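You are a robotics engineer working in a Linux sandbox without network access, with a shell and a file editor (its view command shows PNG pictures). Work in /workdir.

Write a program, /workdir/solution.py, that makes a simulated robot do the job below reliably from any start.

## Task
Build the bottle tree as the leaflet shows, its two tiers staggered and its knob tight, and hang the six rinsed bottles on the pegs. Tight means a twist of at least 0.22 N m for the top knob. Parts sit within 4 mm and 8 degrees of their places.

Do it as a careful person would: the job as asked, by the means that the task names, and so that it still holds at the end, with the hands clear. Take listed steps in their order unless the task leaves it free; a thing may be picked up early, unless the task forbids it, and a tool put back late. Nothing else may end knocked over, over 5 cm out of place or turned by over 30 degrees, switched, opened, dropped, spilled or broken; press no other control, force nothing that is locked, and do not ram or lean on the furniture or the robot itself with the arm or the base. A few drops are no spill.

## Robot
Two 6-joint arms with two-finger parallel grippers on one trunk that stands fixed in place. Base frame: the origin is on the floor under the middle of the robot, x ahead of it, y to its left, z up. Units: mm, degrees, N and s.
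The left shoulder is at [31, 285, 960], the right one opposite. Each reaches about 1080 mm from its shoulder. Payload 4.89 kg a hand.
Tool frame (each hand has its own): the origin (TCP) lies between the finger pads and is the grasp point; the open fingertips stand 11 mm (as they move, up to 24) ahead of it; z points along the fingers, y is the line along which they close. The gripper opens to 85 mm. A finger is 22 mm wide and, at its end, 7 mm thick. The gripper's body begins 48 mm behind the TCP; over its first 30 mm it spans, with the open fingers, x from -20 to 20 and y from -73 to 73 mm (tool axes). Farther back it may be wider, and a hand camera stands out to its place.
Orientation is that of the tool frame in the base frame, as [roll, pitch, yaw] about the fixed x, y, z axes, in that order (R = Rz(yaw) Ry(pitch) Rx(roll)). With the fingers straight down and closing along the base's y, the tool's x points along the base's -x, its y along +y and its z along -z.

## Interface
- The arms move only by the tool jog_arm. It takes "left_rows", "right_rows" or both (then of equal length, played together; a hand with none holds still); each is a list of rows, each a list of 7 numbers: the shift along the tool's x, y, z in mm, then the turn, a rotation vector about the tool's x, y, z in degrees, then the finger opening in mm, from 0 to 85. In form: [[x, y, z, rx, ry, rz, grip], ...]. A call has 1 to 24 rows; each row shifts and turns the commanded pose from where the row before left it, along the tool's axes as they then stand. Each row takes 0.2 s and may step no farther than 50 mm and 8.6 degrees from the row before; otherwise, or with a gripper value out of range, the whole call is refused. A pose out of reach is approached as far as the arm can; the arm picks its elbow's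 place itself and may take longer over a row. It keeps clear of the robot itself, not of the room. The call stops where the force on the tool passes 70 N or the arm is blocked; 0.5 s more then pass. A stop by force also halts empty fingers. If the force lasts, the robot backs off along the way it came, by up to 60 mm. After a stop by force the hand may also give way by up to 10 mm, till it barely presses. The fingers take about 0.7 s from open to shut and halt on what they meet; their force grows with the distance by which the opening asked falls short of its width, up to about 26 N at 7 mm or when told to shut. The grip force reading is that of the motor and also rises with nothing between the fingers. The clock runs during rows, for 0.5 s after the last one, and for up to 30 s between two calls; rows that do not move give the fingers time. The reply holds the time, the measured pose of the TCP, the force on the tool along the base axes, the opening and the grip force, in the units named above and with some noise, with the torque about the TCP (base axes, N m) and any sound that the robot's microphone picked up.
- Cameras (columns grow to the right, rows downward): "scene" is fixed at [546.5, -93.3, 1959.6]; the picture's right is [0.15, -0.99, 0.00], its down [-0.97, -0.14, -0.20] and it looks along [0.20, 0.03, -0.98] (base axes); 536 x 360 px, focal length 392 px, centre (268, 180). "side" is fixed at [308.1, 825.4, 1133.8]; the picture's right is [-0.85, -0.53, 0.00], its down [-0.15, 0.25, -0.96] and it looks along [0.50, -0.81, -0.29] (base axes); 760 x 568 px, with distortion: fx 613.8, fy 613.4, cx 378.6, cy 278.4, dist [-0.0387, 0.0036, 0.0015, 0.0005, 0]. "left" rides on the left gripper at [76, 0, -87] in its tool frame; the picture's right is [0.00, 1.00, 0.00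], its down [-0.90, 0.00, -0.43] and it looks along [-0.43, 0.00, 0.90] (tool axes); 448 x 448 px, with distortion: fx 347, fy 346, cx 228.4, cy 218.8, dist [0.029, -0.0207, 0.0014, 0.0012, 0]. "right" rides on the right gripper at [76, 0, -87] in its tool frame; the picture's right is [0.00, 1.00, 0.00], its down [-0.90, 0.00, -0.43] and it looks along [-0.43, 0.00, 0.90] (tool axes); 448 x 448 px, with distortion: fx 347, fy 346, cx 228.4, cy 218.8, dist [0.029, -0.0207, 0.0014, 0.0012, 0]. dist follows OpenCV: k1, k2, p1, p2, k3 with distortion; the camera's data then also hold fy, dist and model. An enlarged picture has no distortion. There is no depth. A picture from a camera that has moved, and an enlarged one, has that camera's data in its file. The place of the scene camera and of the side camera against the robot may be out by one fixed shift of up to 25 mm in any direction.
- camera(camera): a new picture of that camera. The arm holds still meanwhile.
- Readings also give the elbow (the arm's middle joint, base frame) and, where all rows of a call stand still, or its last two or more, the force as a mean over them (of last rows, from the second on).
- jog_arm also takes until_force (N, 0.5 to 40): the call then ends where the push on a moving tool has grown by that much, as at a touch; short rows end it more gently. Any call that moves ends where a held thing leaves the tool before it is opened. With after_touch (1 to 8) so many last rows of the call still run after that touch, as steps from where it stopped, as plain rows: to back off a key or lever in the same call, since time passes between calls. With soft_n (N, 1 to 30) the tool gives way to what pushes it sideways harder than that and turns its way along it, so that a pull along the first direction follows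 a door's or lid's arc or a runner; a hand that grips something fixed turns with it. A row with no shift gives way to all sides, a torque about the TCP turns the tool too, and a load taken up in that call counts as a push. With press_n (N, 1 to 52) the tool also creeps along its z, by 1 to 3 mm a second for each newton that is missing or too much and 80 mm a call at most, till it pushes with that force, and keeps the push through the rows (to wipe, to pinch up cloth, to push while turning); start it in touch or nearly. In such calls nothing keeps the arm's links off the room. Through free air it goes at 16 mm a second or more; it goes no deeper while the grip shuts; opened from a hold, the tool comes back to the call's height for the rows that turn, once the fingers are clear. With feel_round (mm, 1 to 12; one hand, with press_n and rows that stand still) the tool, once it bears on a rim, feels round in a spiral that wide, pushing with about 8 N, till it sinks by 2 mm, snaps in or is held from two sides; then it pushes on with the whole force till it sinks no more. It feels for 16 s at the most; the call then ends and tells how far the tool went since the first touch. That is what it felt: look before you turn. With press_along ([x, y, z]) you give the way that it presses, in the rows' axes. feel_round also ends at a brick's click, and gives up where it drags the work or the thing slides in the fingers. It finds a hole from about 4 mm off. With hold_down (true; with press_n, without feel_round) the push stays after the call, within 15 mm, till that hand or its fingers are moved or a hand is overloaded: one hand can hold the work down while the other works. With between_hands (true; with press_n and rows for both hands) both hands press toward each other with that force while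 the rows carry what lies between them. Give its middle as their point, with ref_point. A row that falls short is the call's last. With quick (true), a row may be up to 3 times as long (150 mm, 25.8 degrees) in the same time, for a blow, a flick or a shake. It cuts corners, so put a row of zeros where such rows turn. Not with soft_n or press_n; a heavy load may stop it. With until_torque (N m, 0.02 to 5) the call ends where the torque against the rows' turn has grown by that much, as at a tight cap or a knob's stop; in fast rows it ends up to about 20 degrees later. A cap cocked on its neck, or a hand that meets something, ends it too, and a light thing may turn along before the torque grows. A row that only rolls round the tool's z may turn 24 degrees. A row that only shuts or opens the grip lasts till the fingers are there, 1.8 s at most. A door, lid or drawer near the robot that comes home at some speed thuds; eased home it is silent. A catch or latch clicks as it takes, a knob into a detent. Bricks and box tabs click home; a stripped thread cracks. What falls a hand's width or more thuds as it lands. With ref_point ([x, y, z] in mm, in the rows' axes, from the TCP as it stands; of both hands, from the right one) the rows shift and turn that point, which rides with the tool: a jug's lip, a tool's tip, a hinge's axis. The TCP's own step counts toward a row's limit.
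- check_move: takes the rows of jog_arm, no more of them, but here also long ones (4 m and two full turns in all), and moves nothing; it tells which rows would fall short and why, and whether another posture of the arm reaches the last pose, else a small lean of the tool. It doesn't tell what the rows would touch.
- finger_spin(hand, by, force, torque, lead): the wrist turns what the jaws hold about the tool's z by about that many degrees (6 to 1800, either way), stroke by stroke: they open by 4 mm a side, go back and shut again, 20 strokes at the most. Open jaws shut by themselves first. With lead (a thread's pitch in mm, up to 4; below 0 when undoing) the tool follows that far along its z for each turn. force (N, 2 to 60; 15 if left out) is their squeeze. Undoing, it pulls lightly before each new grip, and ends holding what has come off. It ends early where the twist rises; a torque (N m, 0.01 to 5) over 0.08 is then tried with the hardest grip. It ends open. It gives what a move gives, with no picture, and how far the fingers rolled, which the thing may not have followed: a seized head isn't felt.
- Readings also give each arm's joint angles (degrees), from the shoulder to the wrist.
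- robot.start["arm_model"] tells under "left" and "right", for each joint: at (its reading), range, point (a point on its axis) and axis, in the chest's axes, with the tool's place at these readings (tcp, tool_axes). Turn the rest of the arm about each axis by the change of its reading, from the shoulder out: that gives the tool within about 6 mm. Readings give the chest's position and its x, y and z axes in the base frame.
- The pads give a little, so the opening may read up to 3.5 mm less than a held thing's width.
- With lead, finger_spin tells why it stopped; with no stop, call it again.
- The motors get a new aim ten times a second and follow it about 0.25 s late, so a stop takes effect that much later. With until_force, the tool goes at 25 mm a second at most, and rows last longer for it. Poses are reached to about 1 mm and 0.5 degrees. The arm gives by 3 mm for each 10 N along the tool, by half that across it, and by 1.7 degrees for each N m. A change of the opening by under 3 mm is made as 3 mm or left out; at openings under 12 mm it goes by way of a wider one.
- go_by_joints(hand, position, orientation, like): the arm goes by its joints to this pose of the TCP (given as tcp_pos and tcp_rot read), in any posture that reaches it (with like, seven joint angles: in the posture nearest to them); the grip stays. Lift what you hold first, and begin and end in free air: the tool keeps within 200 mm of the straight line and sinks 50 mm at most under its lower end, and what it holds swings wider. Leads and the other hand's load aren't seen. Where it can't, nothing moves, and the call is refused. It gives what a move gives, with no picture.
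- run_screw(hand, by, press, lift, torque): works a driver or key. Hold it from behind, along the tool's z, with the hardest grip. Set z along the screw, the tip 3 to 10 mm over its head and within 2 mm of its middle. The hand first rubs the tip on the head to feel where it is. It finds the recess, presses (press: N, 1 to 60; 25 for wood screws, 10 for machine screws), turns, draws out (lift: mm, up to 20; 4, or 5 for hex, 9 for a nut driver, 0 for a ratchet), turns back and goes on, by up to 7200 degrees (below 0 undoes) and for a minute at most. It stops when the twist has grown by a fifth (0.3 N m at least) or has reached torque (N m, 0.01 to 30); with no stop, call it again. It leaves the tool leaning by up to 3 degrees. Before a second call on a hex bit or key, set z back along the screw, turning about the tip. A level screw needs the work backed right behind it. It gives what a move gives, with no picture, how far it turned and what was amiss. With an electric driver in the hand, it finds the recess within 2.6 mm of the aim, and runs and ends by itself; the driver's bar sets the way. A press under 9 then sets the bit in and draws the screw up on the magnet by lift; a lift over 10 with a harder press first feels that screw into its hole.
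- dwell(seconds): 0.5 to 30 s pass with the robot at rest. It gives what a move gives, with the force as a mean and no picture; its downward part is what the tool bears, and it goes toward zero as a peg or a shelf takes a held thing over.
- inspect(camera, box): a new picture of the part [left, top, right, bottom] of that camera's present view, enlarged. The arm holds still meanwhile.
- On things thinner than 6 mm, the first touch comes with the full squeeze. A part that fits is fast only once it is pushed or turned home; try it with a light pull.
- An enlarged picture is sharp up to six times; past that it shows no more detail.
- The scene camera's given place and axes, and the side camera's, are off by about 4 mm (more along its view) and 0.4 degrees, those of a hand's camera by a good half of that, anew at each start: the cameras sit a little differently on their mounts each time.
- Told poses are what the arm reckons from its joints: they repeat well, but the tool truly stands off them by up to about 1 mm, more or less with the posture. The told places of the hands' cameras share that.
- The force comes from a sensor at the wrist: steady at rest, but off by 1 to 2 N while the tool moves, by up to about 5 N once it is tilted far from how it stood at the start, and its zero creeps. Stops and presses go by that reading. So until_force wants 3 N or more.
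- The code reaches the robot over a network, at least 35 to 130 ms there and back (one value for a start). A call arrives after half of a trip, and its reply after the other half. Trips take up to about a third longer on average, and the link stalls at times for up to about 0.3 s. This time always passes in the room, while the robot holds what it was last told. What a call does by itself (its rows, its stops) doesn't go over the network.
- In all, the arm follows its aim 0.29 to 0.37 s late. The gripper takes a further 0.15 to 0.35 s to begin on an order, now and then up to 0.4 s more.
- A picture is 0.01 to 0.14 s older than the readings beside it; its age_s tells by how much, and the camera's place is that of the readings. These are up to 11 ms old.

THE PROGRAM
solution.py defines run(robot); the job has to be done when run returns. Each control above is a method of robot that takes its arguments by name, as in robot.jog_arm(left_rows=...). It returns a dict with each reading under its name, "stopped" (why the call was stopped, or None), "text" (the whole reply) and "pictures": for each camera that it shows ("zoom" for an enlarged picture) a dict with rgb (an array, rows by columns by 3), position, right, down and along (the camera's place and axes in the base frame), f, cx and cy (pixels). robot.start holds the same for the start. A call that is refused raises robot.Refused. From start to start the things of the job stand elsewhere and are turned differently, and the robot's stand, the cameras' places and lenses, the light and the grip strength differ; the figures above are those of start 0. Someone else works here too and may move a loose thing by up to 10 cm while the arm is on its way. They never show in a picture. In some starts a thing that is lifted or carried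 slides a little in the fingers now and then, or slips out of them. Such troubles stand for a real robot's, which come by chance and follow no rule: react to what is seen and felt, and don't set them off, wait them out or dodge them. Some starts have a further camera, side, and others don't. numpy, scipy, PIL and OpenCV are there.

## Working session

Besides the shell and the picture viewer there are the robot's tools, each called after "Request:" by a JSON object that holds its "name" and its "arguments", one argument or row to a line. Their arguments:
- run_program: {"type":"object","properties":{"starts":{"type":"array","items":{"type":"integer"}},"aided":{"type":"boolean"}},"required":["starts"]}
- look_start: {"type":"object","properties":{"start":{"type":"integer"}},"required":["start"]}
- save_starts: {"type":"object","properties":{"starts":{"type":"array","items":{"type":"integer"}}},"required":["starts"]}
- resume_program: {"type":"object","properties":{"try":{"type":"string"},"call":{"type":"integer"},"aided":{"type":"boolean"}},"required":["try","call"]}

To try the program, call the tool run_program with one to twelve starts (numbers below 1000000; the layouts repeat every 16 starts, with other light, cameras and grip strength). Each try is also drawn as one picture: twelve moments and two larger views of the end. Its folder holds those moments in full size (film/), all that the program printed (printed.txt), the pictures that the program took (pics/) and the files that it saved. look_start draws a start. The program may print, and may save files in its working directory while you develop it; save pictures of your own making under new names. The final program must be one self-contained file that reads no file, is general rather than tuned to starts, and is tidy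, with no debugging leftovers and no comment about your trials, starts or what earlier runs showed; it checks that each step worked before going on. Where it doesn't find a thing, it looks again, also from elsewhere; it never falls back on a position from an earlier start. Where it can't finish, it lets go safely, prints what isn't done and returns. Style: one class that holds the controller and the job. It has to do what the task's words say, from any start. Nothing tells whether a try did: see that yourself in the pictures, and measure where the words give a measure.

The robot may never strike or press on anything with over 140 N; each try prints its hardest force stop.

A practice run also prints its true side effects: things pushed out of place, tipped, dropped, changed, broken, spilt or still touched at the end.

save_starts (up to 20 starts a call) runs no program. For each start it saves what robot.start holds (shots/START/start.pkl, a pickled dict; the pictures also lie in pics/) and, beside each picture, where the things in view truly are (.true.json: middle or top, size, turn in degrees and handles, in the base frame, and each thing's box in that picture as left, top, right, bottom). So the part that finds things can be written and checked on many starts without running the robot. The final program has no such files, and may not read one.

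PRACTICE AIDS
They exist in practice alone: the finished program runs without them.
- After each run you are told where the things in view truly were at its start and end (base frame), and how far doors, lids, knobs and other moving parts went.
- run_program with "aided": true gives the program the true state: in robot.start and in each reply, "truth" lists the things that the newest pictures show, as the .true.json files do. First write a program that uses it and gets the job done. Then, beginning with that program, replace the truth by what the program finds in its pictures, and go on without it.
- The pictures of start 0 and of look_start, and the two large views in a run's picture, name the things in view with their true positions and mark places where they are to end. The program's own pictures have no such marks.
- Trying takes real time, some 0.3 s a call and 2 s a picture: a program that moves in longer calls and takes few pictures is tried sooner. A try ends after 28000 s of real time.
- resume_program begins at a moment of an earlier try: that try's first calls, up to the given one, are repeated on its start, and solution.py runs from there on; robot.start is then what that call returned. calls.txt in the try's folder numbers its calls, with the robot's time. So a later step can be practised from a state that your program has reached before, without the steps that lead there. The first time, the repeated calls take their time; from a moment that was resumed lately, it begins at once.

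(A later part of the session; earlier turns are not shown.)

Request:
{"name": "run_program", "arguments": {
  "starts": [0,2,3,5,10,11,12,14],
  "aided": true
}}

```text
start 0: the program ran to its end; ended at 990 s after 950 calls; force stops 0; side effects: tree tier was dropped, not set down; tree bottle was dropped, not set down; tree bottle was dropped, not set down; picture: runs/017_start0/film.png
truly, at the start (base frame, mm): bottle tree base middle [888.0, -59.0, 834.0], turned -86.0 degrees; spacer sleeve middle [680.0, 115.0, 760.0], turned -6.0 degrees; peg tier middle [1047.0, 222.0, 789.0], turned -99.0 degrees; small wine bottle middle [787.0, 395.0, 773.0], turned -89.0 degrees; small wine bottle middle [789.0, 307.0, 773.0], turned -89.0 degrees; small wine bottle middle [790.0, 219.0, 773.0], turned -89.0 degrees; spacer sleeve middle [662.0, -176.0, 760.0], turned 74.0 degrees; peg tier middle [973.0, -342.0, 789.0], turned -97.0 degrees; small wine bottle middle [749.0, -261.0, 773.0], turned -93.0 degrees; small wine bottle middle [744.0, -349.0, 773.0], turned -93.0 degrees; small wine bottle middle [740.0, -437.0, 773.0], turned -93.0 degrees; top knob middle [687.0, -55.0, 756.0], turned -125.0 degrees; bottle cradle middle [751.0, 304.0, 746.0], turned -89.0 degrees; bottle cradle middle [706.0, -349.0, 746.0], turned -93.0 degrees
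truly, at the end (base frame, mm): bottle tree base middle [888.0, -59.0, 834.0], turned -86.0 degrees; spacer sleeve middle [888.0, -60.0, 858.0], turned -157.0 degrees; peg tier middle [869.0, -49.0, 929.0], turned 154.0 degrees; small wine bottle middle [901.0, -172.0, 985.0], turned -77.0 degrees; small wine bottle middle [880.0, 52.0, 909.0], turned 140.0 degrees; small wine bottle middle [985.0, 2.0, 982.0], turned 110.0 degrees; spacer sleeve middle [888.0, -59.0, 782.0], turned 49.0 degrees; peg tier middle [886.0, -36.0, 851.0], turned 94.0 degrees; small wine bottle middle [988.0, -109.0, 909.0], turned 95.0 degrees; small wine bottle middle [1268.0, -61.0, 767.0], turned -167.0 degrees; small wine bottle middle [795.0, -121.0, 909.0], turned -175.0 degrees; top knob middle [888.0, -59.0, 939.0], turned -92.0 degrees; bottle cradle middle [706.0, -347.0, 746.0], turned -93.0 degrees
sleeve: TEST DROP at (842.2 -20.9 996.2)
The sleeve is on.
tier: TEST DROP at (872.0 -179.5 1001.2)
The tier is on.
sleeve: TEST DROP at (837.8 -21.1 986.3)
sleeve: no sleeve is to be seen
The sleeve is on.
tier: TEST DROP at (952.1 185.1 939.0)
The tier is on.
knob: TEST DROP at (816.5 -74.5 990.4)
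knob on
bottle: TEST DROP at (1024.8 -183.9 1016.4)
Bottle 1 hangs.
bottle: TEST DROP at (788.3 369.5 868.0)
Bottle 2 hangs.
bottle: TEST DROP at (720.3 -435.1 829.8)
bottle: stopped in row 1 (right hand): the held thing left the tool; the commanded pose is now the measured one
Bottle 3 hangs.
Bottle 4 hangs.
bottle: TEST DROP at (916.9 170.9 1057.4)
bottle: the bottle does not go on
bottle: no free way for the left hand
Bottle 5 hangs.
set aside bottle
bottle: no hand can bring a bottle to its place
set aside bottle
bottle: no hand can bring a bottle to its place
set aside bottle
bottle: no hand can bring a bottle to its place
set aside bottle
bottle: no hand can bring a bottle to its place
set aside bottle
bottle: no hand can bring a bottle to its place
Stopped: a bottle could not be put in its place.
Not done: 0 parts are not on the post, the knob is not tight, 1 bottles do not hang.
real 2177 cpu 145

start 2: the program ran to its end; ended at 645 s after 457 calls; force stops 0; side effects: none; picture: runs/017_start2/film.png
truly, at the start (base frame, mm): bottle tree base middle [866.0, -71.0, 834.0], turned -93.0 degrees; spacer sleeve middle [666.0, 73.0, 760.0], turned -60.0 degrees; peg tier middle [1010.0, 248.0, 789.0], turned 63.0 degrees; small wine bottle middle [749.0, 368.0, 773.0], turned -95.0 degrees; small wine bottle middle [741.0, 280.0, 773.0], turned -95.0 degrees; small wine bottle middle [733.0, 192.0, 773.0], turned -95.0 degrees; spacer sleeve middle [677.0, -113.0, 760.0], turned -118.0 degrees; peg tier middle [961.0, -367.0, 789.0], turned -108.0 degrees; small wine bottle middle [741.0, -278.0, 773.0], turned -93.0 degrees; small wine bottle middle [736.0, -366.0, 773.0], turned -93.0 degrees; small wine bottle middle [731.0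, -454.0, 773.0], turned -93.0 degrees; top knob middle [684.0, -28.0, 756.0], turned -131.0 degrees; bottle cradle middle [698.0, -366.0, 746.0], turned -93.0 degrees; bottle cradle middle [703.0, 281.0, 746.0], turned -95.0 degrees
truly, at the end (base frame, mm): bottle tree base middle [814.0, -36.0, 850.0], turned -89.0 degrees; spacer sleeve middle [807.0, -35.0, 798.0], turned -89.0 degrees; peg tier middle [881.0, 44.0, 798.0], turned -118.0 degrees; small wine bottle middle [749.0, 368.0, 773.0], turned -95.0 degrees; small wine bottle middle [741.0, 280.0, 773.0], turned -95.0 degrees; small wine bottle middle [733.0, 192.0, 773.0], turned -95.0 degrees; spacer sleeve middle [861.0, 39.0, 778.0], turned -22.0 degrees; peg tier middle [818.0, -60.0, 866.0], turned -85.0 degrees; small wine bottle middle [741.0, -278.0, 773.0], turned -93.0 degrees; small wine bottle middle [736.0, -366.0, 773.0], turned -93.0 degrees; small wine bottle middle [731.0, -454.0, 773.0], turned -93.0 degrees; top knob middle [684.0, -28.0, 756.0], turned -131.0 degrees; bottle cradle middle [698.0, -366.0, 746.0], turned -93.0 degrees; bottle cradle middle [703.0, 281.0, 746.0], turned -95.0 degrees
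sleeve: TEST DROP at (742.9 36.8 869.2)
The sleeve is on.
tier: TEST DROP at (813.6 -119.2 996.7)
The tier is on.
sleeve: TEST DROP at (677.8 -114.2 886.3)
The sleeve is on.
tier: TEST DROP at (871.2 -119.5 922.7)
tier: the tier or its place is not seen as it should be
tier: the tier or its place is not seen as it should be
The views of the base disagree, so it is measured again.
The views of the base disagree, so it is measured again.
The views of the base disagree, so it is measured again.
The views of the base disagree, so it is measured again.
The views of the base disagree, so it is measured again.
Stopped: the base could not be measured.
Not done: 2 parts are not on the post, the knob is not tight, 6 bottles do not hang.
real 1184 cpu 62

start 3: the program ran to its end; ended at 396 s after 360 calls; force stops 0; side effects: none; picture: runs/017_start3/film.png
truly, at the start (base frame, mm): bottle tree base middle [874.0, -5.0, 834.0], turned -85.0 degrees; spacer sleeve middle [697.0, 107.0, 760.0], turned 13.0 degrees; peg tier middle [1005.0, 264.0, 789.0], turned 51.0 degrees; small wine bottle middle [735.0, 391.0, 773.0], turned -87.0 degrees; small wine bottle middle [741.0, 303.0, 773.0], turned -87.0 degrees; small wine bottle middle [746.0, 216.0, 773.0], turned -87.0 degrees; spacer sleeve middle [663.0, -73.0, 760.0], turned -52.0 degrees; peg tier middle [956.0, -320.0, 789.0], turned -84.0 degrees; small wine bottle middle [734.0, -205.0, 773.0], turned -90.0 degrees; small wine bottle middle [733.0, -293.0, 773.0], turned -90.0 degrees; small wine bottle middle [732.0, -381.0, 773.0], turned -90.0 degrees; top knob middle [685.0, 25.0, 756.0], turned -121.0 degrees; bottle cradle middle [703.0, 299.0, 746.0], turned -87.0 degrees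; bottle cradle middle [695.0, -295.0, 746.0], turned -90.0 degrees
truly, at the end (base frame, mm): bottle tree base middle [874.0, -5.0, 834.0], turned -85.0 degrees; spacer sleeve middle [873.0, -5.0, 782.0], turned 6.0 degrees; peg tier middle [895.0, -16.0, 851.0], turned -28.0 degrees; small wine bottle middle [735.0, 391.0, 773.0], turned -87.0 degrees; small wine bottle middle [741.0, 303.0, 773.0], turned -87.0 degrees; small wine bottle middle [746.0, 216.0, 773.0], turned -87.0 degrees; spacer sleeve middle [955.0, -29.0, 768.0], turned -64.0 degrees; peg tier middle [935.0, -41.0, 794.0], turned 170.0 degrees; small wine bottle middle [734.0, -205.0, 773.0], turned -90.0 degrees; small wine bottle middle [733.0, -293.0, 773.0], turned -90.0 degrees; small wine bottle middle [732.0, -381.0, 773.0], turned -90.0 degrees; top knob middle [685.0, 25.0, 756.0], turned -121.0 degrees; bottle cradle middle [695.0, -295.0, 746.0], turned -90.0 degrees; bottle cradle middle [703.0, 299.0, 746.0], turned -87.0 degrees
sleeve: TEST DROP at (740.1 -61.2 866.3)
The sleeve is on.
tier: TEST DROP at (803.3 27.7 1009.2)
The tier is on.
sleeve: TEST DROP at (725.0 -36.4 784.3)
The sleeve is on.
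tier: TEST DROP at (883.9 48.8 1114.6)
tier: the tier or its place is not seen as it should be
tier: no tier is to be seen
tier: no tier is to be seen
tier: no tier is to be seen
Stopped: a tier could not be put in its place.
Not done: 2 parts are not on the post, the knob is not tight, 6 bottles do not hang.
real 790 cpu 51

start 5: the program ran to its end; ended at 575 s after 448 calls; force stops 0; side effects: none; picture: runs/017_start5/film.png
truly, at the start (base frame, mm): bottle tree base middle [865.0, 1.0, 834.0], turned -93.0 degrees; spacer sleeve middle [669.0, 101.0, 760.0], turned -81.0 degrees; peg tier middle [968.0, 269.0, 789.0], turned -91.0 degrees; small wine bottle middle [735.0, 396.0, 773.0], turned -92.0 degrees; small wine bottle middle [732.0, 308.0, 773.0], turned -92.0 degrees; small wine bottle middle [730.0, 220.0, 773.0], turned -92.0 degrees; spacer sleeve middle [683.0, -73.0, 760.0], turned 25.0 degrees; peg tier middle [982.0, -275.0, 789.0], turned -70.0 degrees; small wine bottle middle [746.0, -243.0, 773.0], turned -94.0 degrees; small wine bottle middle [740.0, -331.0, 773.0], turned -94.0 degrees; small wine bottle middle [733.0, -418.0, 773.0], turned -94.0 degrees; top knob middle [665.0, 4.0, 756.0], turned -52.0 degrees; bottle cradle middle [694.0, 307.0, 746.0], turned -92.0 degrees; bottle cradle middle [701.0, -330.0, 746.0], turned -94.0 degrees
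truly, at the end (base frame, mm): bottle tree base middle [865.0, 1.0, 834.0], turned -93.0 degrees; spacer sleeve middle [773.0, 27.0, 768.0], turned -9.0 degrees; peg tier middle [864.0, -21.0, 926.0], turned -93.0 degrees; small wine bottle middle [735.0, 396.0, 773.0], turned -92.0 degrees; small wine bottle middle [732.0, 308.0, 773.0], turned -92.0 degrees; small wine bottle middle [730.0, 220.0, 773.0], turned -92.0 degrees; spacer sleeve middle [865.0, 1.0, 782.0], turned 34.0 degrees; peg tier middle [855.0, -94.0, 789.0], turned -47.0 degrees; small wine bottle middle [746.0, -243.0, 773.0], turned -94.0 degrees; small wine bottle middle [739.0, -330.0, 773.0], turned -94.0 degrees; small wine bottle middle [735.0, -422.0, 773.0], turned -94.0 degrees; top knob middle [865.0, 1.0, 939.0], turned -122.0 degrees; bottle cradle middle [694.0, 307.0, 746.0], turned -92.0 degrees; bottle cradle middle [701.0, -330.0, 746.0], turned -94.0 degrees
sleeve: TEST DROP at (779.4 56.6 930.7)
The sleeve is on.
tier: TEST DROP at (821.0 -87.6 1040.0)
The tier is on.
sleeve: TEST DROP at (775.1 63.5 897.3)
The sleeve is on.
tier: TEST DROP at (842.7 -87.5 1058.2)
tier: the tier or its place is not seen as it should be
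The tier is on.
knob: TEST DROP at (734.3 1.1 933.9)
knob on
bottle: TEST DROP at (692.0 -415.9 847.8)
bottle: the bottle or its place is not seen as it should be
bottle: the bottle or its place is not seen as it should be
bottle: the bottle or its place is not seen as it should be
bottle: the bottle or its place is not seen as it should be
Stopped: a bottle could not be put in its place.
Not done: 0 parts are not on the post, the knob is not tight, 6 bottles do not hang.
real 1193 cpu 46

start 10: the program ran to its end; ended at 595 s after 917 calls; force stops 0; side effects: tree sleeve on the floor; picture: runs/017_start10/film.png
truly, at the start (base frame, mm): bottle tree base middle [866.0, -6.0, 834.0], turned -92.0 degrees; spacer sleeve middle [660.0, 85.0, 760.0], turned 152.0 degrees; peg tier middle [1132.0, 193.0, 789.0], turned -20.0 degrees; small wine bottle middle [726.0, 421.0, 773.0], turned -90.0 degrees; small wine bottle middle [725.0, 333.0, 773.0], turned -90.0 degrees; small wine bottle middle [725.0, 245.0, 773.0], turned -90.0 degrees; spacer sleeve middle [700.0, -155.0, 760.0], turned 88.0 degrees; peg tier middle [935.0, -294.0, 789.0], turned -90.0 degrees; small wine bottle middle [730.0, -235.0, 773.0], turned -89.0 degrees; small wine bottle middle [732.0, -323.0, 773.0], turned -89.0 degrees; small wine bottle middle [733.0, -411.0, 773.0], turned -89.0 degrees; top knob middle [698.0, -51.0, 756.0], turned -86.0 degrees; bottle cradle middle [694.0, -326.0, 746.0], turned -89.0 degrees; bottle cradle middle [687.0, 331.0, 746.0], turned -90.0 degrees
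truly, at the end (base frame, mm): bottle tree base middle [875.0, -14.0, 834.0], turned -92.0 degrees; spacer sleeve middle [696.0, 1258.0, 20.0], turned 8.0 degrees; peg tier middle [1132.0, 193.0, 789.0], turned -20.0 degrees; small wine bottle middle [726.0, 421.0, 773.0], turned -90.0 degrees; small wine bottle middle [725.0, 333.0, 773.0], turned -90.0 degrees; small wine bottle middle [725.0, 245.0, 773.0], turned -90.0 degrees; spacer sleeve middle [875.0, -13.0, 782.0], turned 132.0 degrees; peg tier middle [896.0, -26.0, 851.0], turned -32.0 degrees; small wine bottle middle [730.0, -235.0, 773.0], turned -89.0 degrees; small wine bottle middle [732.0, -323.0, 773.0], turned -89.0 degrees; small wine bottle middle [733.0, -411.0, 773.0], turned -89.0 degrees; top knob middle [698.0, -52.0, 756.0], turned -86.0 degrees; bottle cradle middle [687.0, 331.0, 746.0], turned -90.0 degrees; bottle cradle middle [694.0, -326.0, 746.0], turned -89.0 degrees
The views of the base disagree, so it is measured again.
The base is drawn within reach.
sleeve: TEST DROP at (803.3 27.1 962.0)
The sleeve is on.
tier: TEST DROP at (857.4 -168.9 951.6)
The tier is on.
sleeve: no sleeve is to be seen
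sleeve: no sleeve is to be seen
sleeve: no sleeve is to be seen
sleeve: no sleeve is to be seen
sleeve: no sleeve is to be seen
Stopped: a sleeve could not be put in its place.
Not done: 3 parts are not on the post, the knob is not tight, 6 bottles do not hang.
real 1415 cpu 189

start 11: the program ran to its end; ended at 242 s after 211 calls; force stops 0; side effects: none; picture: runs/017_start11/film.png
truly, at the start (base frame, mm): bottle tree base middle [901.0, -59.0, 834.0], turned -79.0 degrees; spacer sleeve middle [705.0, 75.0, 760.0], turned -87.0 degrees; peg tier middle [1008.0, 239.0, 789.0], turned -149.0 degrees; small wine bottle middle [738.0, 371.0, 773.0], turned -91.0 degrees; small wine bottle middle [737.0, 283.0, 773.0], turned -91.0 degrees; small wine bottle middle [736.0, 195.0, 773.0], turned -91.0 degrees; spacer sleeve middle [714.0, -188.0, 760.0], turned 90.0 degrees; peg tier middle [935.0, -344.0, 789.0], turned -90.0 degrees; small wine bottle middle [750.0, -296.0, 773.0], turned -94.0 degrees; small wine bottle middle [744.0, -384.0, 773.0], turned -94.0 degrees; small wine bottle middle [737.0, -471.0, 773.0], turned -94.0 degrees; top knob middle [708.0, -65.0, 756.0], turned -57.0 degrees; bottle cradle middle [699.0, 282.0, 746.0], turned -91.0 degrees; bottle cradle middle [706.0, -383.0, 746.0], turned -94.0 degrees
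truly, at the end (base frame, mm): bottle tree base middle [901.0, -59.0, 834.0], turned -79.0 degrees; spacer sleeve middle [855.0, 23.0, 767.0], turned 37.0 degrees; peg tier middle [993.0, 113.0, 778.0], turned -155.0 degrees; small wine bottle middle [738.0, 371.0, 773.0], turned -91.0 degrees; small wine bottle middle [737.0, 283.0, 773.0], turned -91.0 degrees; small wine bottle middle [736.0, 195.0, 773.0], turned -91.0 degrees; spacer sleeve middle [900.0, -59.0, 782.0], turned 100.0 degrees; peg tier middle [905.0, -81.0, 851.0], turned -79.0 degrees; small wine bottle middle [750.0, -296.0, 773.0], turned -94.0 degrees; small wine bottle middle [744.0, -384.0, 773.0], turned -94.0 degrees; small wine bottle middle [737.0, -471.0, 773.0], turned -94.0 degrees; top knob middle [708.0, -65.0, 756.0], turned -57.0 degrees; bottle cradle middle [699.0, 282.0, 746.0], turned -91.0 degrees; bottle cradle middle [706.0, -383.0, 746.0], turned -94.0 degrees
sleeve: TEST DROP at (851.1 -24.2 997.2)
The sleeve is on.
tier: TEST DROP at (924.9 111.7 928.1)
The tier is on.
set aside sleeve
sleeve: no hand can bring a sleeve to its place
set aside sleeve
sleeve: no hand can bring a sleeve to its place
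set aside sleeve
sleeve: no hand can bring a sleeve to its place
set aside sleeve
sleeve: no hand can bring a sleeve to its place
set aside sleeve
sleeve: no hand can bring a sleeve to its place
Stopped: a sleeve could not be put in its place.
Not done: 3 parts are not on the post, the knob is not tight, 6 bottles do not hang.
real 472 cpu 66

start 12: the program ran to its end; ended at 979 s after 637 calls; force stops 0; side effects: none; picture: runs/017_start12/film.png
truly, at the start (base frame, mm): bottle tree base middle [881.0, 55.0, 834.0], turned -99.0 degrees; spacer sleeve middle [666.0, 181.0, 760.0], turned -92.0 degrees; peg tier middle [1024.0, 370.0, 789.0], turned 38.0 degrees; small wine bottle middle [784.0, 456.0, 773.0], turned -96.0 degrees; small wine bottle middle [774.0, 369.0, 773.0], turned -96.0 degrees; small wine bottle middle [765.0, 281.0, 773.0], turned -96.0 degrees; spacer sleeve middle [669.0, -66.0, 760.0], turned 153.0 degrees; peg tier middle [951.0, -204.0, 789.0], turned -178.0 degrees; small wine bottle middle [726.0, -195.0, 773.0], turned -86.0 degrees; small wine bottle middle [732.0, -283.0, 773.0], turned -86.0 degrees; small wine bottle middle [738.0, -371.0, 773.0], turned -86.0 degrees; top knob middle [648.0, 33.0, 756.0], turned 173.0 degrees; bottle cradle middle [736.0, 370.0, 746.0], turned -96.0 degrees; bottle cradle middle [694.0, -288.0, 746.0], turned -86.0 degrees
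truly, at the end (base frame, mm): bottle tree base middle [881.0, 55.0, 834.0], turned -99.0 degrees; spacer sleeve middle [881.0, 54.0, 782.0], turned -105.0 degrees; peg tier middle [903.0, 63.0, 927.0], turned 21.0 degrees; small wine bottle middle [784.0, 456.0, 773.0], turned -96.0 degrees; small wine bottle middle [774.0, 369.0, 773.0], turned -96.0 degrees; small wine bottle middle [765.0, 281.0, 773.0], turned -96.0 degrees; spacer sleeve middle [880.0, 55.0, 858.0], turned -75.0 degrees; peg tier middle [859.0, 45.0, 851.0], turned -157.0 degrees; small wine bottle middle [726.0, -195.0, 773.0], turned -86.0 degrees; small wine bottle middle [732.0, -283.0, 773.0], turned -86.0 degrees; small wine bottle middle [738.0, -371.0, 773.0], turned -86.0 degrees; top knob middle [710.0, -3.0, 756.0], turned 40.0 degrees; bottle cradle middle [694.0, -288.0, 746.0], turned -86.0 degrees
sleeve: TEST DROP at (828.0 24.7 996.1)
The sleeve is on.
tier: TEST DROP at (860.8 -85.5 985.9)
The tier is on.
sleeve: TEST DROP at (775.3 79.3 858.7)
set aside sleeve
The sleeve is on.
tier: TEST DROP at (861.2 188.9 1018.9)
The tier is on.
knob: TEST DROP at (776.9 42.8 1011.3)
knob: the knob does not go on
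knob: the knob does not go on
knob: the knob does not go on
knob: the knob does not go on
Stopped: a knob could not be put in its place.
Not done: 1 parts are not on the post, the knob is not tight, 6 bottles do not hang.
real 2954 cpu 55

start 14: the program ran to its end; ended at 516 s after 821 calls; force stops 0; side effects: none; picture: runs/017_start14/film.png
truly, at the start (base frame, mm): bottle tree base middle [862.0, 2.0, 834.0], turned -87.0 degrees; spacer sleeve middle [655.0, 141.0, 760.0], turned -172.0 degrees; peg tier middle [1035.0, 294.0, 789.0], turned -43.0 degrees; small wine bottle middle [763.0, 441.0, 773.0], turned -88.0 degrees; small wine bottle middle [766.0, 353.0, 773.0], turned -88.0 degrees; small wine bottle middle [769.0, 265.0, 773.0], turned -88.0 degrees; spacer sleeve middle [671.0, -131.0, 760.0], turned -99.0 degrees; peg tier middle [948.0, -263.0, 789.0], turned -95.0 degrees; small wine bottle middle [735.0, -210.0, 773.0], turned -86.0 degrees; small wine bottle middle [742.0, -297.0, 773.0], turned -86.0 degrees; small wine bottle middle [749.0, -385.0, 773.0], turned -86.0 degrees; top knob middle [686.0, -64.0, 756.0], turned -134.0 degrees; bottle cradle middle [728.0, 349.0, 746.0], turned -88.0 degrees; bottle cradle middle [704.0, -302.0, 746.0], turned -86.0 degrees
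truly, at the end (base frame, mm): bottle tree base middle [862.0, 2.0, 834.0], turned -87.0 degrees; spacer sleeve middle [792.0, 69.0, 776.0], turned -167.0 degrees; peg tier middle [863.0, -21.0, 851.0], turned -87.0 degrees; small wine bottle middle [763.0, 441.0, 773.0], turned -88.0 degrees; small wine bottle middle [766.0, 353.0, 773.0], turned -88.0 degrees; small wine bottle middle [769.0, 265.0, 773.0], turned -88.0 degrees; spacer sleeve middle [863.0, 2.0, 782.0], turned -38.0 degrees; peg tier middle [948.0, -263.0, 789.0], turned -95.0 degrees; small wine bottle middle [735.0, -210.0, 773.0], turned -86.0 degrees; small wine bottle middle [742.0, -297.0, 773.0], turned -86.0 degrees; small wine bottle middle [749.0, -385.0, 773.0], turned -86.0 degrees; top knob middle [686.0, -64.0, 756.0], turned -134.0 degrees; bottle cradle middle [704.0, -302.0, 746.0], turned -86.0 degrees; bottle cradle middle [728.0, 349.0, 746.0], turned -88.0 degrees
sleeve: TEST DROP at (813.6 35.2 994.0)
The sleeve is on.
tier: TEST DROP at (945.1 287.1 879.7)
The tier is on.
sleeve: no sleeve is to be seen
sleeve: no sleeve is to be seen
sleeve: no sleeve is to be seen
sleeve: no sleeve is to be seen
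sleeve: no sleeve is to be seen
Stopped: a sleeve could not be put in its place.
Not done: 3 parts are not on the post, the knob is not tight, 6 bottles do not hang.
real 1259 cpu 179
```

```bash
cd /workdir; grep -n "" runs/017_start3/moves.txt | grep -v reject | sed -n 118,215p | cut -c1-190
```

```text
118:165 188.3 r travel<park 11 (543.4 -244.9 1159.6) F (1.2 -1.7 0.2) M [0.17, 0.14, 0.22] g 27.1  
119:166 189.6 r travel<park 3 (478.5 -327.4 1114.7) F (0.4 -1.3 1.0) M [0.1, 0.11, 0.13] g 27.1  
120:  fit22 in_place tier seen 380 sup 0.97 at (873.5 -5.8 800.6) moved (-0.7 0.6 -1.5 0.1 -0.1 -0.1) err (0.5 0.3 -1.4) yaw 0.5
121:  plan sleeve right cost 42 grasp (-0.0 0.0 25.0) lean 45
122:171 192.8 r travel<seize 8 (556.6 -134.1 956.2) F (-0.1 -0.5 0.1) M [0.03, -0.01, 0.09] g 58.0  
123:172 194.7 r travel<seize 6 (688.1 -57.5 809.1) F (0.2 -0.4 1.1) M [-0.01, 0.08, 0.06] g 58.0  
124:  fit23 seize sleeve seen 129 sup 0.83 at (725.3 -37.0 740.2) moved (0.8 0.7 -0.1 -0.1 0.1 0.4) err (0.3 -0.0 0.2)
125:174 195.7 r line<settle 1 (687.9 -57.5 807.9) F (0.4 -1.2 0.1) M [0.12, 0.02, 0.17] g 58.0  
126:175 196.6 r line<settle 1 (688.9 -58.1 806.8) F (0.8 -1.0 0.7) M [0.06, 0.11, 0.17] g 58.0  
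127:176 199.6 r line<seize 6 (724.3 -36.5 765.3) F (0.9 -0.4 1.0) M [-0.05, 0.14, 0.13] g 58.0  
128:177 200.5 r line<settle 1 (726.0 -37.4 765.4) F (0.7 -1.5 0.5) M [0.12, 0.1, 0.2] g 58.0  
129:178 201.4 r line<settle 1 (725.2 -37.1 765.3) F (1.1 -1.5 1.1) M [0.07, 0.19, 0.21] g 58.0  
130:179 203.5 r grip<seize 1 (725.0 -37.2 764.6) F (0.9 -1.4 1.2) M [0.08, 0.18, 0.21] g 39.1  
131:180 205.2 r line<pick<pick 2 (725.0 -36.3 784.4) F (0.5 -1.2 0.9) M [0.06, 0.12, 0.13] g 55.9  
132:181 206.3 r line<pick<pick 0 (725.0 -36.4 784.3) F (0.2 -1.2 0.9) M [0.06, 0.08, 0.12] g 55.9  
133:182 207.8 r grip<release 1 (725.0 -36.4 784.3) F (0.5 -1.3 0.8) M [0.08, 0.1, 0.14] g 58.8  
134:183 209.2 r line<release 4 (688.4 -57.5 827.2) F (1.1 -0.4 0.8) M [-0.01, 0.15, 0.12] g 58.8  
135:184 213.1 r travel<park 14 (480.4 -328.3 1114.7) F (0.4 -1.1 -0.2) M [0.14, -0.01, 0.14] g 58.8  
136:  fit24 track base seen 535 sup 0.92 at (873.3 -5.8 739.8) moved (-1.0 -0.3 -0.3 0.0 -0.0 -0.0) err (-0.7 -0.8 -0.2) yaw 0.6
137:  fit25 track tier seen 300 sup 0.97 at (873.1 -5.8 800.7) moved (0.4 -0.5 0.3 0.0 0.0 0.1) err (-0.9 0.3 -1.3) yaw 0.6
138:  fit26 in_place sleeve seen 13 sup 0.31 at (873.7 -5.5 836.6) moved (0.1 -0.4 -1.2 1.5 -0.6 0.1) err (-0.3 0.5 74.6)
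139:  identify sleeve by scene of 10 score 0.94 at (725.3 -42.4 765.3) tilt 0 err (-0.7 -1.4 0.3) truetilt 0
140:  plan sleeve right cost 39 grasp (-0.0 0.0 25.0) lean 45
141:195 217.1 r travel<seize 7 (555.9 -136.3 957.2) F (0.5 -1.4 0.4) M [0.11, 0.04, 0.19] g 58.8  
142:196 219.0 r travel<seize 6 (687.9 -60.5 807.8) F (0.8 -0.4 -0.2) M [0.04, 0.03, 0.13] g 58.8  
143:  fit27 seize sleeve seen 129 sup 0.73 at (725.9 -42.2 740.1) moved (0.6 0.2 -0.2 -0.1 0.0 0.2) err (-0.1 -1.2 0.1)
144:198 219.9 r line<settle 1 (687.9 -62.2 807.5) F (0.3 -1.2 0.4) M [0.1, 0.02, 0.17] g 58.8  
145:199 220.8 r line<settle 1 (687.7 -61.0 807.5) F (0.9 -1.3 1.0) M [0.07, 0.14, 0.2] g 58.8  
146:200 223.9 r line<seize 7 (726.4 -41.7 765.2) F (0.6 -1.1 0.1) M [0.09, 0.02, 0.15] g 58.8  
147:201 224.8 r line<settle 1 (725.2 -42.3 764.9) F (0.4 -1.4 0.7) M [0.1, 0.06, 0.18] g 58.8  
148:202 225.6 r line<settle 1 (726.1 -42.6 765.4) F (0.7 -0.8 0.1) M [0.06, 0.04, 0.14] g 58.8  
149:203 227.8 r grip<seize 1 (726.5 -41.6 765.2) F (0.3 -1.0 0.0) M [0.09, -0.02, 0.14] g 38.9  
150:204 228.8 r line<pick 2 (726.2 -42.2 785.4) F (-0.1 -0.8 -0.9) M [0.09, -0.08, 0.07] g 38.9  
151:205 230.2 r travel<put 2 (725.8 -43.0 844.7) F (0.1 -0.7 -0.5) M [0.05, -0.03, 0.09] g 38.9  
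152:206 233.1 r travel<put 11 (772.3 -31.2 1011.2) F (-0.6 -1.3 0.9) M [-0.04, -0.12, -0.13] g 38.9  
153:207 234.4 r travel<put 3 (873.4 -4.9 965.0) F (-0.8 -1.9 0.7) M [0.06, -0.17, -0.11] g 38.9  
154:208 235.3 r line<settle 1 (874.3 -5.5 966.0) F (-0.3 -1.4 0.4) M [0.02, -0.1, -0.06] g 38.9  
155:  fit28 measure_hold sleeve seen 166 sup 0.98 at (874.7 -4.6 940.8) moved (0.6 -0.9 0.0 0.0 -0.7 -0.4) err (-0.3 0.4 -0.2)
156:  fit28 measure_hold base seen 755 sup 0.93 at (874.0 -5.1 740.1) moved (0.3 0.9 0.3 -0.0 0.0 0.0) err (-0.0 -0.1 0.1) yaw 0.6
157:212 236.5 r line<settle 1 (873.2 -5.9 966.4) F (-1.2 -1.6 0.9) M [0.01, -0.18, -0.17] g 38.9  
158:213 237.4 r line<settle 1 (873.7 -4.8 965.2) F (-0.8 -1.4 0.9) M [0.0, -0.13, -0.11] g 38.9  
159:214 241.1 r line<slide 15 (873.7 -5.9 923.2) F (-1.2 -1.3 1.1) M [0.05, -0.13, -0.13] g 38.9  
160:215 244.0 r line<slide 6 (873.9 -5.3 865.8) F (-0.5 -1.0 1.0) M [-0.06, -0.12, -0.08] g 38.9  
161:216 245.3 r line<slide 3 (873.9 -5.4 863.6) F (-1.5 -0.4 3.3) M [-0.01, -0.16, -0.17] g 38.9  
162:217 246.6 r grip<release 1 (873.8 -5.4 862.3) F (-0.5 -1.7 1.6) M [-0.01, -0.08, -0.07] g 53.5  
163:218 248.1 r line<release 4 (877.8 -47.3 905.3) F (0.1 -1.5 0.5) M [0.08, -0.04, -0.01] g 53.5  
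164:219 253.0 r travel<park 19 (477.0 -326.3 1112.6) F (1.0 -0.9 -0.1) M [0.1, 0.06, 0.13] g 53.5  
165:  fit29 in_place sleeve seen 42 sup 0.90 at (873.9 -5.8 837.0) moved (-0.9 0.2 -1.1 -1.0 -1.0 0.3) err (-0.1 0.2 -1.0)
166:  plan tier left cost 28 grasp (77.7 -0.0 69.5) lean 67
167:224 258.4 l travel<seize 18 (854.9 40.3 930.1) F (0.6 0.2 1.1) M [-0.01, 0.1, 0.0] g 40.0  
168:  fit30 seize tier seen 123 sup 0.92 at (858.9 53.1 767.2) moved (-1.0 -0.2 -0.2 0.0 -0.1 0.2) err (-14.6 37.9 34.2) yaw 14.0
169:226 259.3 l line<settle 1 (854.9 40.2 928.5) F (0.6 -0.3 0.8) M [0.07, 0.11, 0.02] g 40.0  
170:227 260.2 l line<settle 1 (853.3 39.7 928.3) F (0.8 0.3 0.9) M [-0.02, 0.12, 0.01] g 40.0  
171:228 263.3 l line<seize 7 (864.5 33.1 869.2) F (0.6 -0.2 0.8) M [0.05, 0.09, 0.01] g 40.0  
172:229 264.2 l line<settle 1 (864.2 34.5 869.7) F (0.4 -0.3 0.8) M [0.06, 0.05, 0.01] g 40.0  
173:230 266.7 l grip<seize 1 (864.2 34.4 869.4) F (0.4 -0.3 0.6) M [0.06, 0.03, 0.03] g 12.8  
174:231 268.3 l line<pick 4 (863.7 34.7 939.6) F (-0.9 0.0 -2.5) M [0.17, 0.24, -0.05] g 12.8  
175:232 269.9 l travel<put 3 (863.9 35.5 1040.3) F (0.9 -0.5 -0.7) M [0.08, 0.1, 0.01] g 12.8  heard: thud SOUND heard: thud
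176:233 272.0 l travel<put<mount 6 (883.9 48.9 1114.6) F (-0.5 -2.0 1.7) M [0.34, -0.07, 0.11] g 28.3  
177:234 273.0 l travel<put<mount 0 (883.9 48.8 1114.6) F (-0.4 -2.3 1.7) M [0.38, -0.07, 0.12] g 28.3  
178:235 274.3 l grip<release 1 (883.9 48.8 1114.6) F (-0.5 -2.3 1.6) M [0.37, -0.09, 0.13] g 40.4  
179:236 275.8 l line<release 4 (870.3 94.7 1150.0) F (-0.4 -2.3 1.7) M [0.41, -0.07, 0.12] g 40.4  
180:237 279.4 l travel<park 13 (479.9 328.0 1116.5) F (1.1 -0.1 0.9) M [0.06, 0.13, -0.01] g 40.4  
181:  fit31 track base seen 503 sup 0.88 at (873.1 -5.7 739.7) moved (-0.5 -0.8 -0.4 0.0 -0.0 -0.0) err (-0.9 -0.7 -0.3) yaw 0.6
182:  fit32 track tier seen 365 sup 0.04 at (872.9 -5.7 800.6) moved (-0.1 -0.1 0.0 0.0 -0.0 -0.2) err (-69.5 37.4 53.6) yaw -11.5
183:  fit33 in_place tier seen 487 sup 0.02 at (872.6 -5.6 880.4) moved (-0.2 0.7 2.6 -1.7 0.7 -2.2) err (-69.8 37.5 133.4) yaw -13.6
185:  identify tier by scene of 13 score 0.83 at (890.8 -79.6 784.1) tilt 42 err (0.4 -1.4 -0.3) truetilt 42
186:  plan tier right cost 11 grasp (77.7 -0.0 69.5) lean 12
187:249 284.3 r travel<seize 5 (603.7 -266.3 1093.6) F (-0.5 -2.3 0.9) M [0.13, -0.08, -0.08] g 39.6  
188:250 287.0 r travel<seize 10 (854.5 -196.2 833.7) F (-0.9 -1.6 1.8) M [0.01, -0.14, -0.12] g 39.6  
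189:  fit34 seize tier seen 76 sup 0.71 at (882.9 -59.2 761.7) moved (-0.3 2.0 0.1 -0.1 0.0 -0.5) err (-11.1 30.4 19.7) yaw -13.3
190:252 287.9 r line<settle 1 (853.3 -193.8 834.0) F (-0.4 -1.0 1.3) M [-0.03, -0.11, -0.04] g 39.6  
191:253 288.8 r line<settle 1 (852.1 -193.3 833.2) F (0.1 -1.0 1.2) M [-0.02, -0.04, 0.0] g 39.6  
192:254 291.9 r line<seize 6 (849.0 -154.6 788.5) F (-0.8 -1.5 0.9) M [0.06, -0.14, -0.12] g 39.6  
193:255 294.0 r grip<seize 1 (848.9 -154.7 788.7) F (-0.5 -1.4 1.0) M [0.08, -0.08, -0.05] g 12.8  
194:256 295.5 r line<pick 4 (849.1 -154.2 857.8) F (-0.5 -1.4 -0.6) M [0.03, -0.05, -0.08] g 12.8  
195:257 297.3 r travel<put 4 (848.8 -154.1 1007.6) F (-0.9 -0.8 -0.4) M [-0.03, -0.09, -0.13] g 12.8  
196:258 299.2 r travel<put 6 (835.3 -115.9 1061.5) F (0.0 -1.1 -1.4) M [0.14, 0.03, 0.02] g 12.8  
197:259 300.3 r travel<put 2 (809.2 -50.0 1009.5) F (-0.3 -0.5 -0.6) M [0.06, 0.01, 0.01] g 12.8  
198:260 301.2 r line<settle 1 (810.3 -50.4 1010.4) F (-1.4 -0.5 -1.7) M [0.03, -0.19, 0.0] g 12.8  
199:  fit35 measure_hold tier seen 265 sup 0.85 at (873.3 -6.6 941.4) moved (0.6 0.2 1.5 0.0 0.1 0.1) err (-0.7 -0.9 0.4) yaw -0.3
200:  fit35 measure_hold base seen 728 sup 0.41 at (873.7 -6.1 740.0) moved (0.7 -0.1 0.3 -0.0 -0.0 -0.0) err (-0.3 -1.1 0.0) yaw 0.6
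201:  fit36 measure_hold tier seen 265 sup 0.86 at (873.3 -6.6 941.4) moved (0.6 0.3 1.5 -0.0 0.1 0.2) err (-0.7 -1.0 0.4) yaw -0.3
202:  fit36 measure_hold base seen 728 sup 0.41 at (873.7 -6.1 740.0) moved (0.7 -0.1 0.3 -0.0 -0.0 -0.0) err (-0.3 -1.1 0.0) yaw 0.6
203:264 305.8 r line<let_go 24 (810.2 -50.3 958.9) F (1.4 1.0 -2.1) M [0.22, -0.19, 0.06] g 12.8  stopped in row 15 (right hand): the force on the tool changed by as much as was asked; the c
204:265 307.3 r grip<release 1 (810.2 -50.2 958.9) F (-0.5 0.1 -0.4) M [0.0, -0.08, -0.03] g 39.6  
205:266 308.8 r line<release 4 (797.5 -49.3 1017.7) F (-0.4 -1.1 -0.6) M [0.17, -0.09, 0.04] g 39.6  
206:267 311.9 r travel<park 10 (557.7 -258.1 1159.8) F (-0.4 -2.1 -0.3) M [0.23, -0.07, 0.15] g 39.6  
207:268 313.2 r travel<park 3 (478.6 -327.2 1115.4) F (0.2 -1.2 0.2) M [0.08, 0.03, 0.11] g 39.6  
208:  fit37 track base seen 399 sup 0.94 at (873.2 -5.8 739.8) moved (-0.6 0.1 -0.2 0.0 -0.0 -0.0) err (-0.8 -0.8 -0.2) yaw 0.6
209:  fit38 track tier seen 335 sup 0.09 at (873.1 -5.8 800.6) moved (0.1 -0.0 -0.1 -0.0 0.0 15.1) err (-1.6 -0.6 -1.4) yaw 18.5
210:  fit39 in_place tier seen 211 sup 0.02 at (873.5 -5.8 878.4) moved (-0.4 -0.1 0.5 0.5 -2.0 0.3) err (-1.2 -0.6 76.4) yaw 3.9
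215:280 318.3 l travel<lookouts 7 (704.0 258.4 1201.8) F (0.2 0.3 0.4) M [-0.03, 0.01, 0.0] g 40.4  
219:285 322.4 l travel<park 7 (479.5 328.0 1114.3) F (0.5 -0.4 1.3) M [0.12, 0.11, 0.03] g 40.4  
220:286 324.8 l travel<lookouts 7 (474.1 260.0 1201.4) F (0.9 0.2 0.2) M [-0.03, 0.13, 0.0] g 40.4  
221:288 327.4 l travel<park 7 (479.0 326.6 1115.2) F (1.3 -0.5 1.3) M [0.11, 0.18, -0.02] g 40.4  
222:289 330.7 r travel<lookouts 7 (702.3 -260.3 1202.8) F (-0.9 -0.6 -0.2) M [0.11, -0.16, 0.0] g 39.6  
226:294 335.6 r travel<park 7 (479.2 -328.0 1113.5) F (-0.5 -1.3 0.4) M [0.09, -0.05, 0.09] g 39.6  
```

View /workdir/runs/017_start5/film.png

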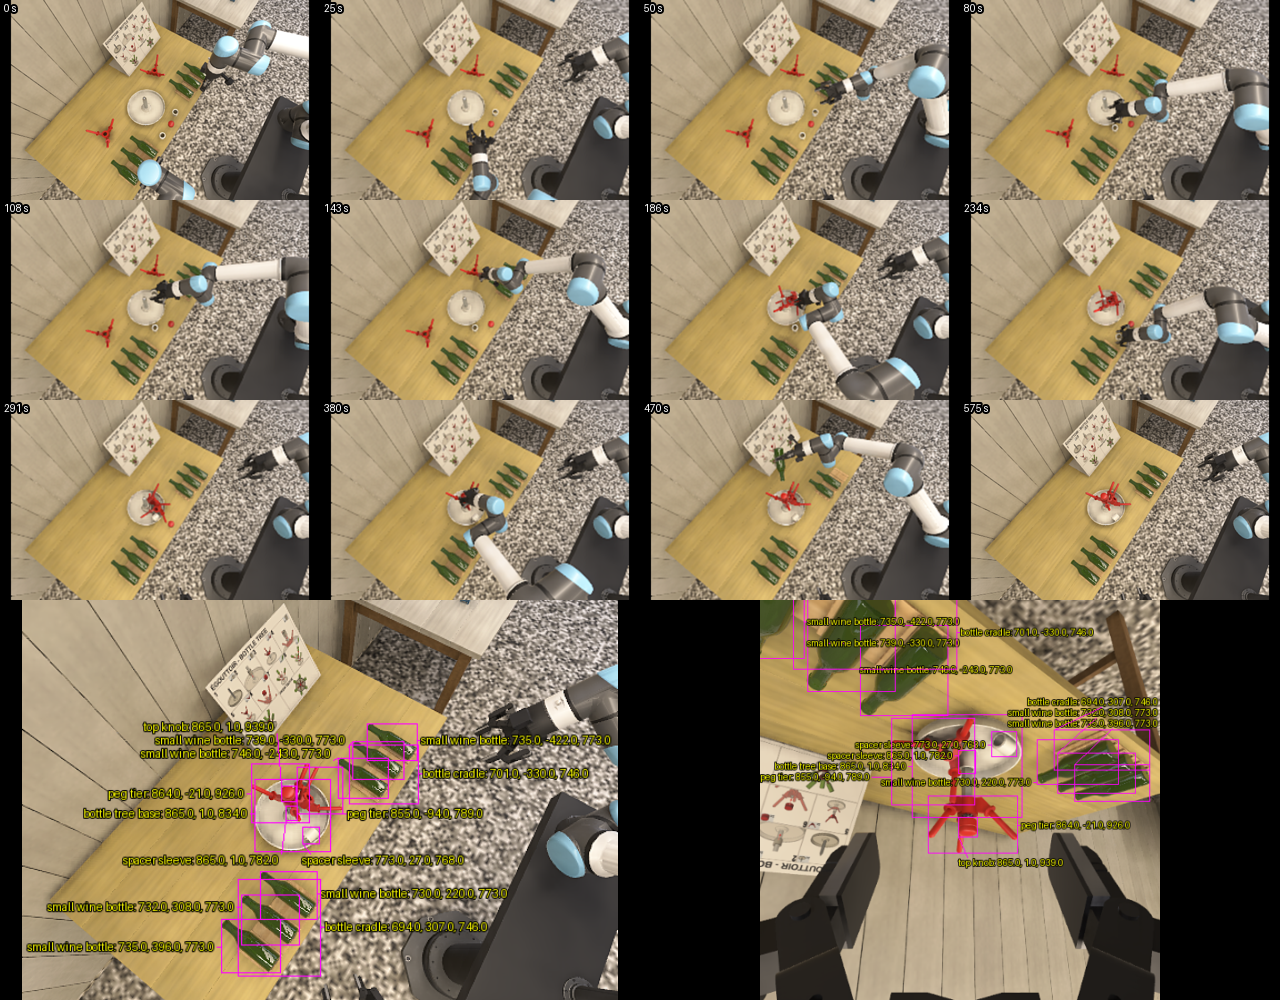

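```bash
cd /workdir; grep -HE "left the tool|does not hold" runs/01[0-5]*/printed.txt | cut -c1-150; echo; grep -nE "identify|plan |SOUND|fit" runs/017_start12/moves.txt | tail -40 | cut -c1-170
```

```text
runs/012_start34/printed.txt:bottle: stopped in row 4 (left hand): the held thing left the tool; the commanded pose is now the measured one
runs/012_start35/printed.txt:bottle: stopped in row 4 (right hand): the held thing left the tool; the commanded pose is now the measured one
runs/012_start37/printed.txt:bottle: stopped in row 4 (right hand): the held thing left the tool; the commanded pose is now the measured one
runs/013_start41/printed.txt:sleeve: stopped in row 7 (right hand): the held thing left the tool; the commanded pose is now the measured one
runs/015_start1/printed.txt:knob: stopped in row 4 (right hand): the held thing left the tool; the commanded pose is now the measured one
runs/015_start4/printed.txt:sleeve: the left hand does not hold the sleeve
runs/015_start4/printed.txt:bottle: stopped in row 6 (right hand): the held thing left the tool; the commanded pose is now the measured one

362:  fit58 measure_hold knob seen 95 sup 0.63 at (880.0 54.4 939.4) moved (-0.1 -0.2 -0.8 -0.2 0.9 -0.0) err (-0.0 0.4 4.9)
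363:  fit58 measure_hold base seen 942 sup 0.92 at (879.8 54.1 741.0) moved (-0.1 0.0 -0.0 -0.0 -0.0 0.0) err (-1.2 -0.9 1.0) yaw -0.2
372:  fit59 measure_hold knob seen 95 sup 0.69 at (880.2 55.0 941.0) moved (0.2 0.3 0.4 0.2 -0.2 0.1) err (0.2 -0.0 5.5)
373:  fit59 measure_hold base seen 939 sup 0.92 at (880.0 54.4 741.2) moved (0.3 0.2 0.2 -0.0 0.0 0.0) err (-1.0 -0.6 1.2) yaw -0.2
387:  fit60 track base seen 408 sup 0.97 at (879.9 53.1 740.8) moved (-0.5 -1.1 -0.4 0.0 -0.0 0.0) err (-1.1 -1.9 0.8) yaw -0.2
388:  fit61 track tier seen 323 sup 0.98 at (880.5 53.3 802.0) moved (0.0 -0.1 -0.0 0.0 -0.0 0.1) err (0.4 -0.7 -0.0) yaw 0.7
389:  fit62 track tier seen 405 sup 0.99 at (880.7 53.4 877.9) moved (-0.2 -0.1 0.0 -0.0 -0.0 0.1) err (-0.8 -1.4 -0.1) yaw -0.2
390:  fit63 in_place knob seen 129 sup 0.00 at (880.2 54.2 923.8) moved (0.3 0.5 0.0 -0.4 0.2 0.1) err (171.2 57.2 184.3)
391:  plan knob right cost 9 grasp (-0.0 0.0 26.0) lean 30
394:  fit64 seize knob seen 109 sup 0.99 at (710.2 -2.7 745.6) moved (0.9 -0.4 0.1 -0.0 -0.0 -0.2) err (1.2 0.3 6.1)
404:  fit65 measure_hold knob seen 93 sup 0.62 at (880.0 53.8 940.5) moved (-0.4 0.4 -0.7 0.3 -0.1 0.2) err (-0.0 -0.2 5.0)
405:  fit65 measure_hold base seen 927 sup 0.93 at (880.2 54.1 741.0) moved (0.6 0.8 0.2 -0.0 -0.0 -0.1) err (-0.8 -0.9 1.0) yaw -0.4
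414:  fit66 measure_hold knob seen 90 sup 0.66 at (880.3 54.2 941.5) moved (-0.1 0.0 0.4 -0.1 0.2 -0.0) err (0.3 0.2 5.0)
415:  fit66 measure_hold base seen 932 sup 0.92 at (880.2 54.0 741.3) moved (-0.0 -0.1 0.3 -0.0 -0.0 0.0) err (-0.8 -1.0 1.3) yaw -0.4
422:  fit67 measure_hold knob seen 91 sup 0.63 at (880.6 54.9 942.2) moved (-0.3 0.2 0.8 0.0 -1.0 -0.2) err (-0.4 -0.1 5.7)
423:  fit67 measure_hold base seen 927 sup 0.92 at (879.9 54.1 741.2) moved (-0.2 0.2 -0.1 -0.0 -0.0 -0.0) err (-1.1 -0.9 1.2) yaw -0.4
432:  fit68 measure_hold knob seen 93 sup 0.65 at (879.9 55.1 940.3) moved (-0.2 0.0 -0.6 -0.1 0.6 0.1) err (-0.1 0.1 4.8)
433:  fit68 measure_hold base seen 936 sup 0.92 at (879.9 54.2 741.2) moved (0.1 0.1 -0.0 0.0 0.0 -0.0) err (-1.1 -0.8 1.2) yaw -0.4
443:  fit69 measure_hold knob seen 94 sup 0.64 at (881.0 54.5 941.8) moved (0.2 -0.1 0.4 -0.2 -1.3 -0.1) err (0.0 0.5 5.3)
444:  fit69 measure_hold base seen 932 sup 0.92 at (880.2 54.2 741.1) moved (0.2 -0.1 -0.2 0.0 -0.0 0.0) err (-0.8 -0.8 1.1) yaw -0.3
460:  fit70 track base seen 410 sup 0.96 at (880.1 53.1 740.7) moved (-0.4 -1.0 -0.4 0.0 -0.0 0.0) err (-0.9 -1.9 0.7) yaw -0.3
461:  fit71 track tier seen 323 sup 0.98 at (880.8 53.3 801.8) moved (0.0 -0.0 -0.0 0.0 -0.0 0.1) err (0.6 -0.7 -0.2) yaw 0.7
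462:  fit72 track tier seen 408 sup 0.99 at (880.9 53.4 877.7) moved (-0.1 -0.1 -0.0 -0.0 -0.0 0.1) err (-0.6 -1.4 -0.3) yaw -0.2
463:  fit73 in_place knob seen 129 sup 0.00 at (880.4 54.1 923.7) moved (0.3 0.4 0.0 -0.4 0.2 0.1) err (170.4 57.1 183.2)
464:  plan knob right cost 9 grasp (-0.0 0.0 26.0) lean 30
467:  fit74 seize knob seen 109 sup 1.00 at (710.0 -2.4 746.0) moved (-0.3 -0.0 0.1 -0.0 -0.0 1.0) err (0.0 0.6 5.5)
478:  fit75 measure_hold knob seen 101 sup 0.66 at (879.9 53.2 939.7) moved (-0.7 -0.1 -2.2 -0.3 -0.4 0.2) err (-0.1 0.2 5.2)
479:  fit75 measure_hold base seen 927 sup 0.92 at (879.9 54.1 740.9) moved (0.2 1.0 0.3 -0.0 0.0 -0.1) err (-1.1 -0.9 0.9) yaw -0.5
488:  fit76 measure_hold knob seen 98 sup 0.62 at (881.0 54.7 941.1) moved (0.4 -0.1 0.5 -0.2 -0.3 0.2) err (-0.0 -0.3 5.6)
489:  fit76 measure_hold base seen 938 sup 0.92 at (880.1 54.0 741.1) moved (0.1 -0.1 0.2 -0.0 -0.0 -0.0) err (-0.9 -1.0 1.1) yaw -0.5
496:  fit77 measure_hold knob seen 96 sup 0.64 at (880.2 55.1 940.8) moved (-0.1 0.1 0.1 -0.1 -0.2 -0.1) err (0.2 0.1 6.3)
497:  fit77 measure_hold base seen 944 sup 0.92 at (880.1 53.9 741.2) moved (0.0 -0.1 0.1 0.0 -0.0 -0.0) err (-0.9 -1.1 1.2) yaw -0.5
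504:  fit78 measure_hold knob seen 96 sup 0.71 at (879.9 55.1 941.9) moved (-0.1 0.2 0.4 -0.0 -0.2 0.2) err (-0.1 0.1 6.4)
505:  fit78 measure_hold base seen 941 sup 0.91 at (879.9 54.1 741.2) moved (-0.1 0.3 0.0 0.0 0.0 0.0) err (-1.1 -0.9 1.2) yaw -0.5
512:  fit79 measure_hold knob seen 98 sup 0.65 at (879.9 55.0 940.0) moved (-0.0 -0.1 -0.8 -0.1 0.4 0.1) err (-0.1 0.0 5.5)
513:  fit79 measure_hold base seen 941 sup 0.92 at (880.0 54.2 740.9) moved (0.2 -0.0 -0.3 0.0 0.0 -0.0) err (-1.0 -0.8 0.9) yaw -0.5
529:  fit80 track base seen 411 sup 0.96 at (880.2 53.1 740.5) moved (-0.3 -1.1 -0.4 0.0 -0.0 0.0) err (-0.8 -1.9 0.5) yaw -0.5
530:  fit81 track tier seen 324 sup 0.97 at (880.8 53.3 801.6) moved (0.0 -0.0 0.0 0.0 -0.0 0.1) err (0.6 -0.7 -0.4) yaw 0.7
531:  fit82 track tier seen 407 sup 0.99 at (881.0 53.3 877.6) moved (-0.1 -0.1 0.0 0.0 -0.0 0.1) err (-0.5 -1.4 -0.4) yaw -0.2
532:  fit83 in_place knob seen 126 sup 0.00 at (880.2 53.6 923.5) moved (-0.0 -0.0 -0.0 0.0 -0.0 0.0) err (170.2 56.6 184.0)
```

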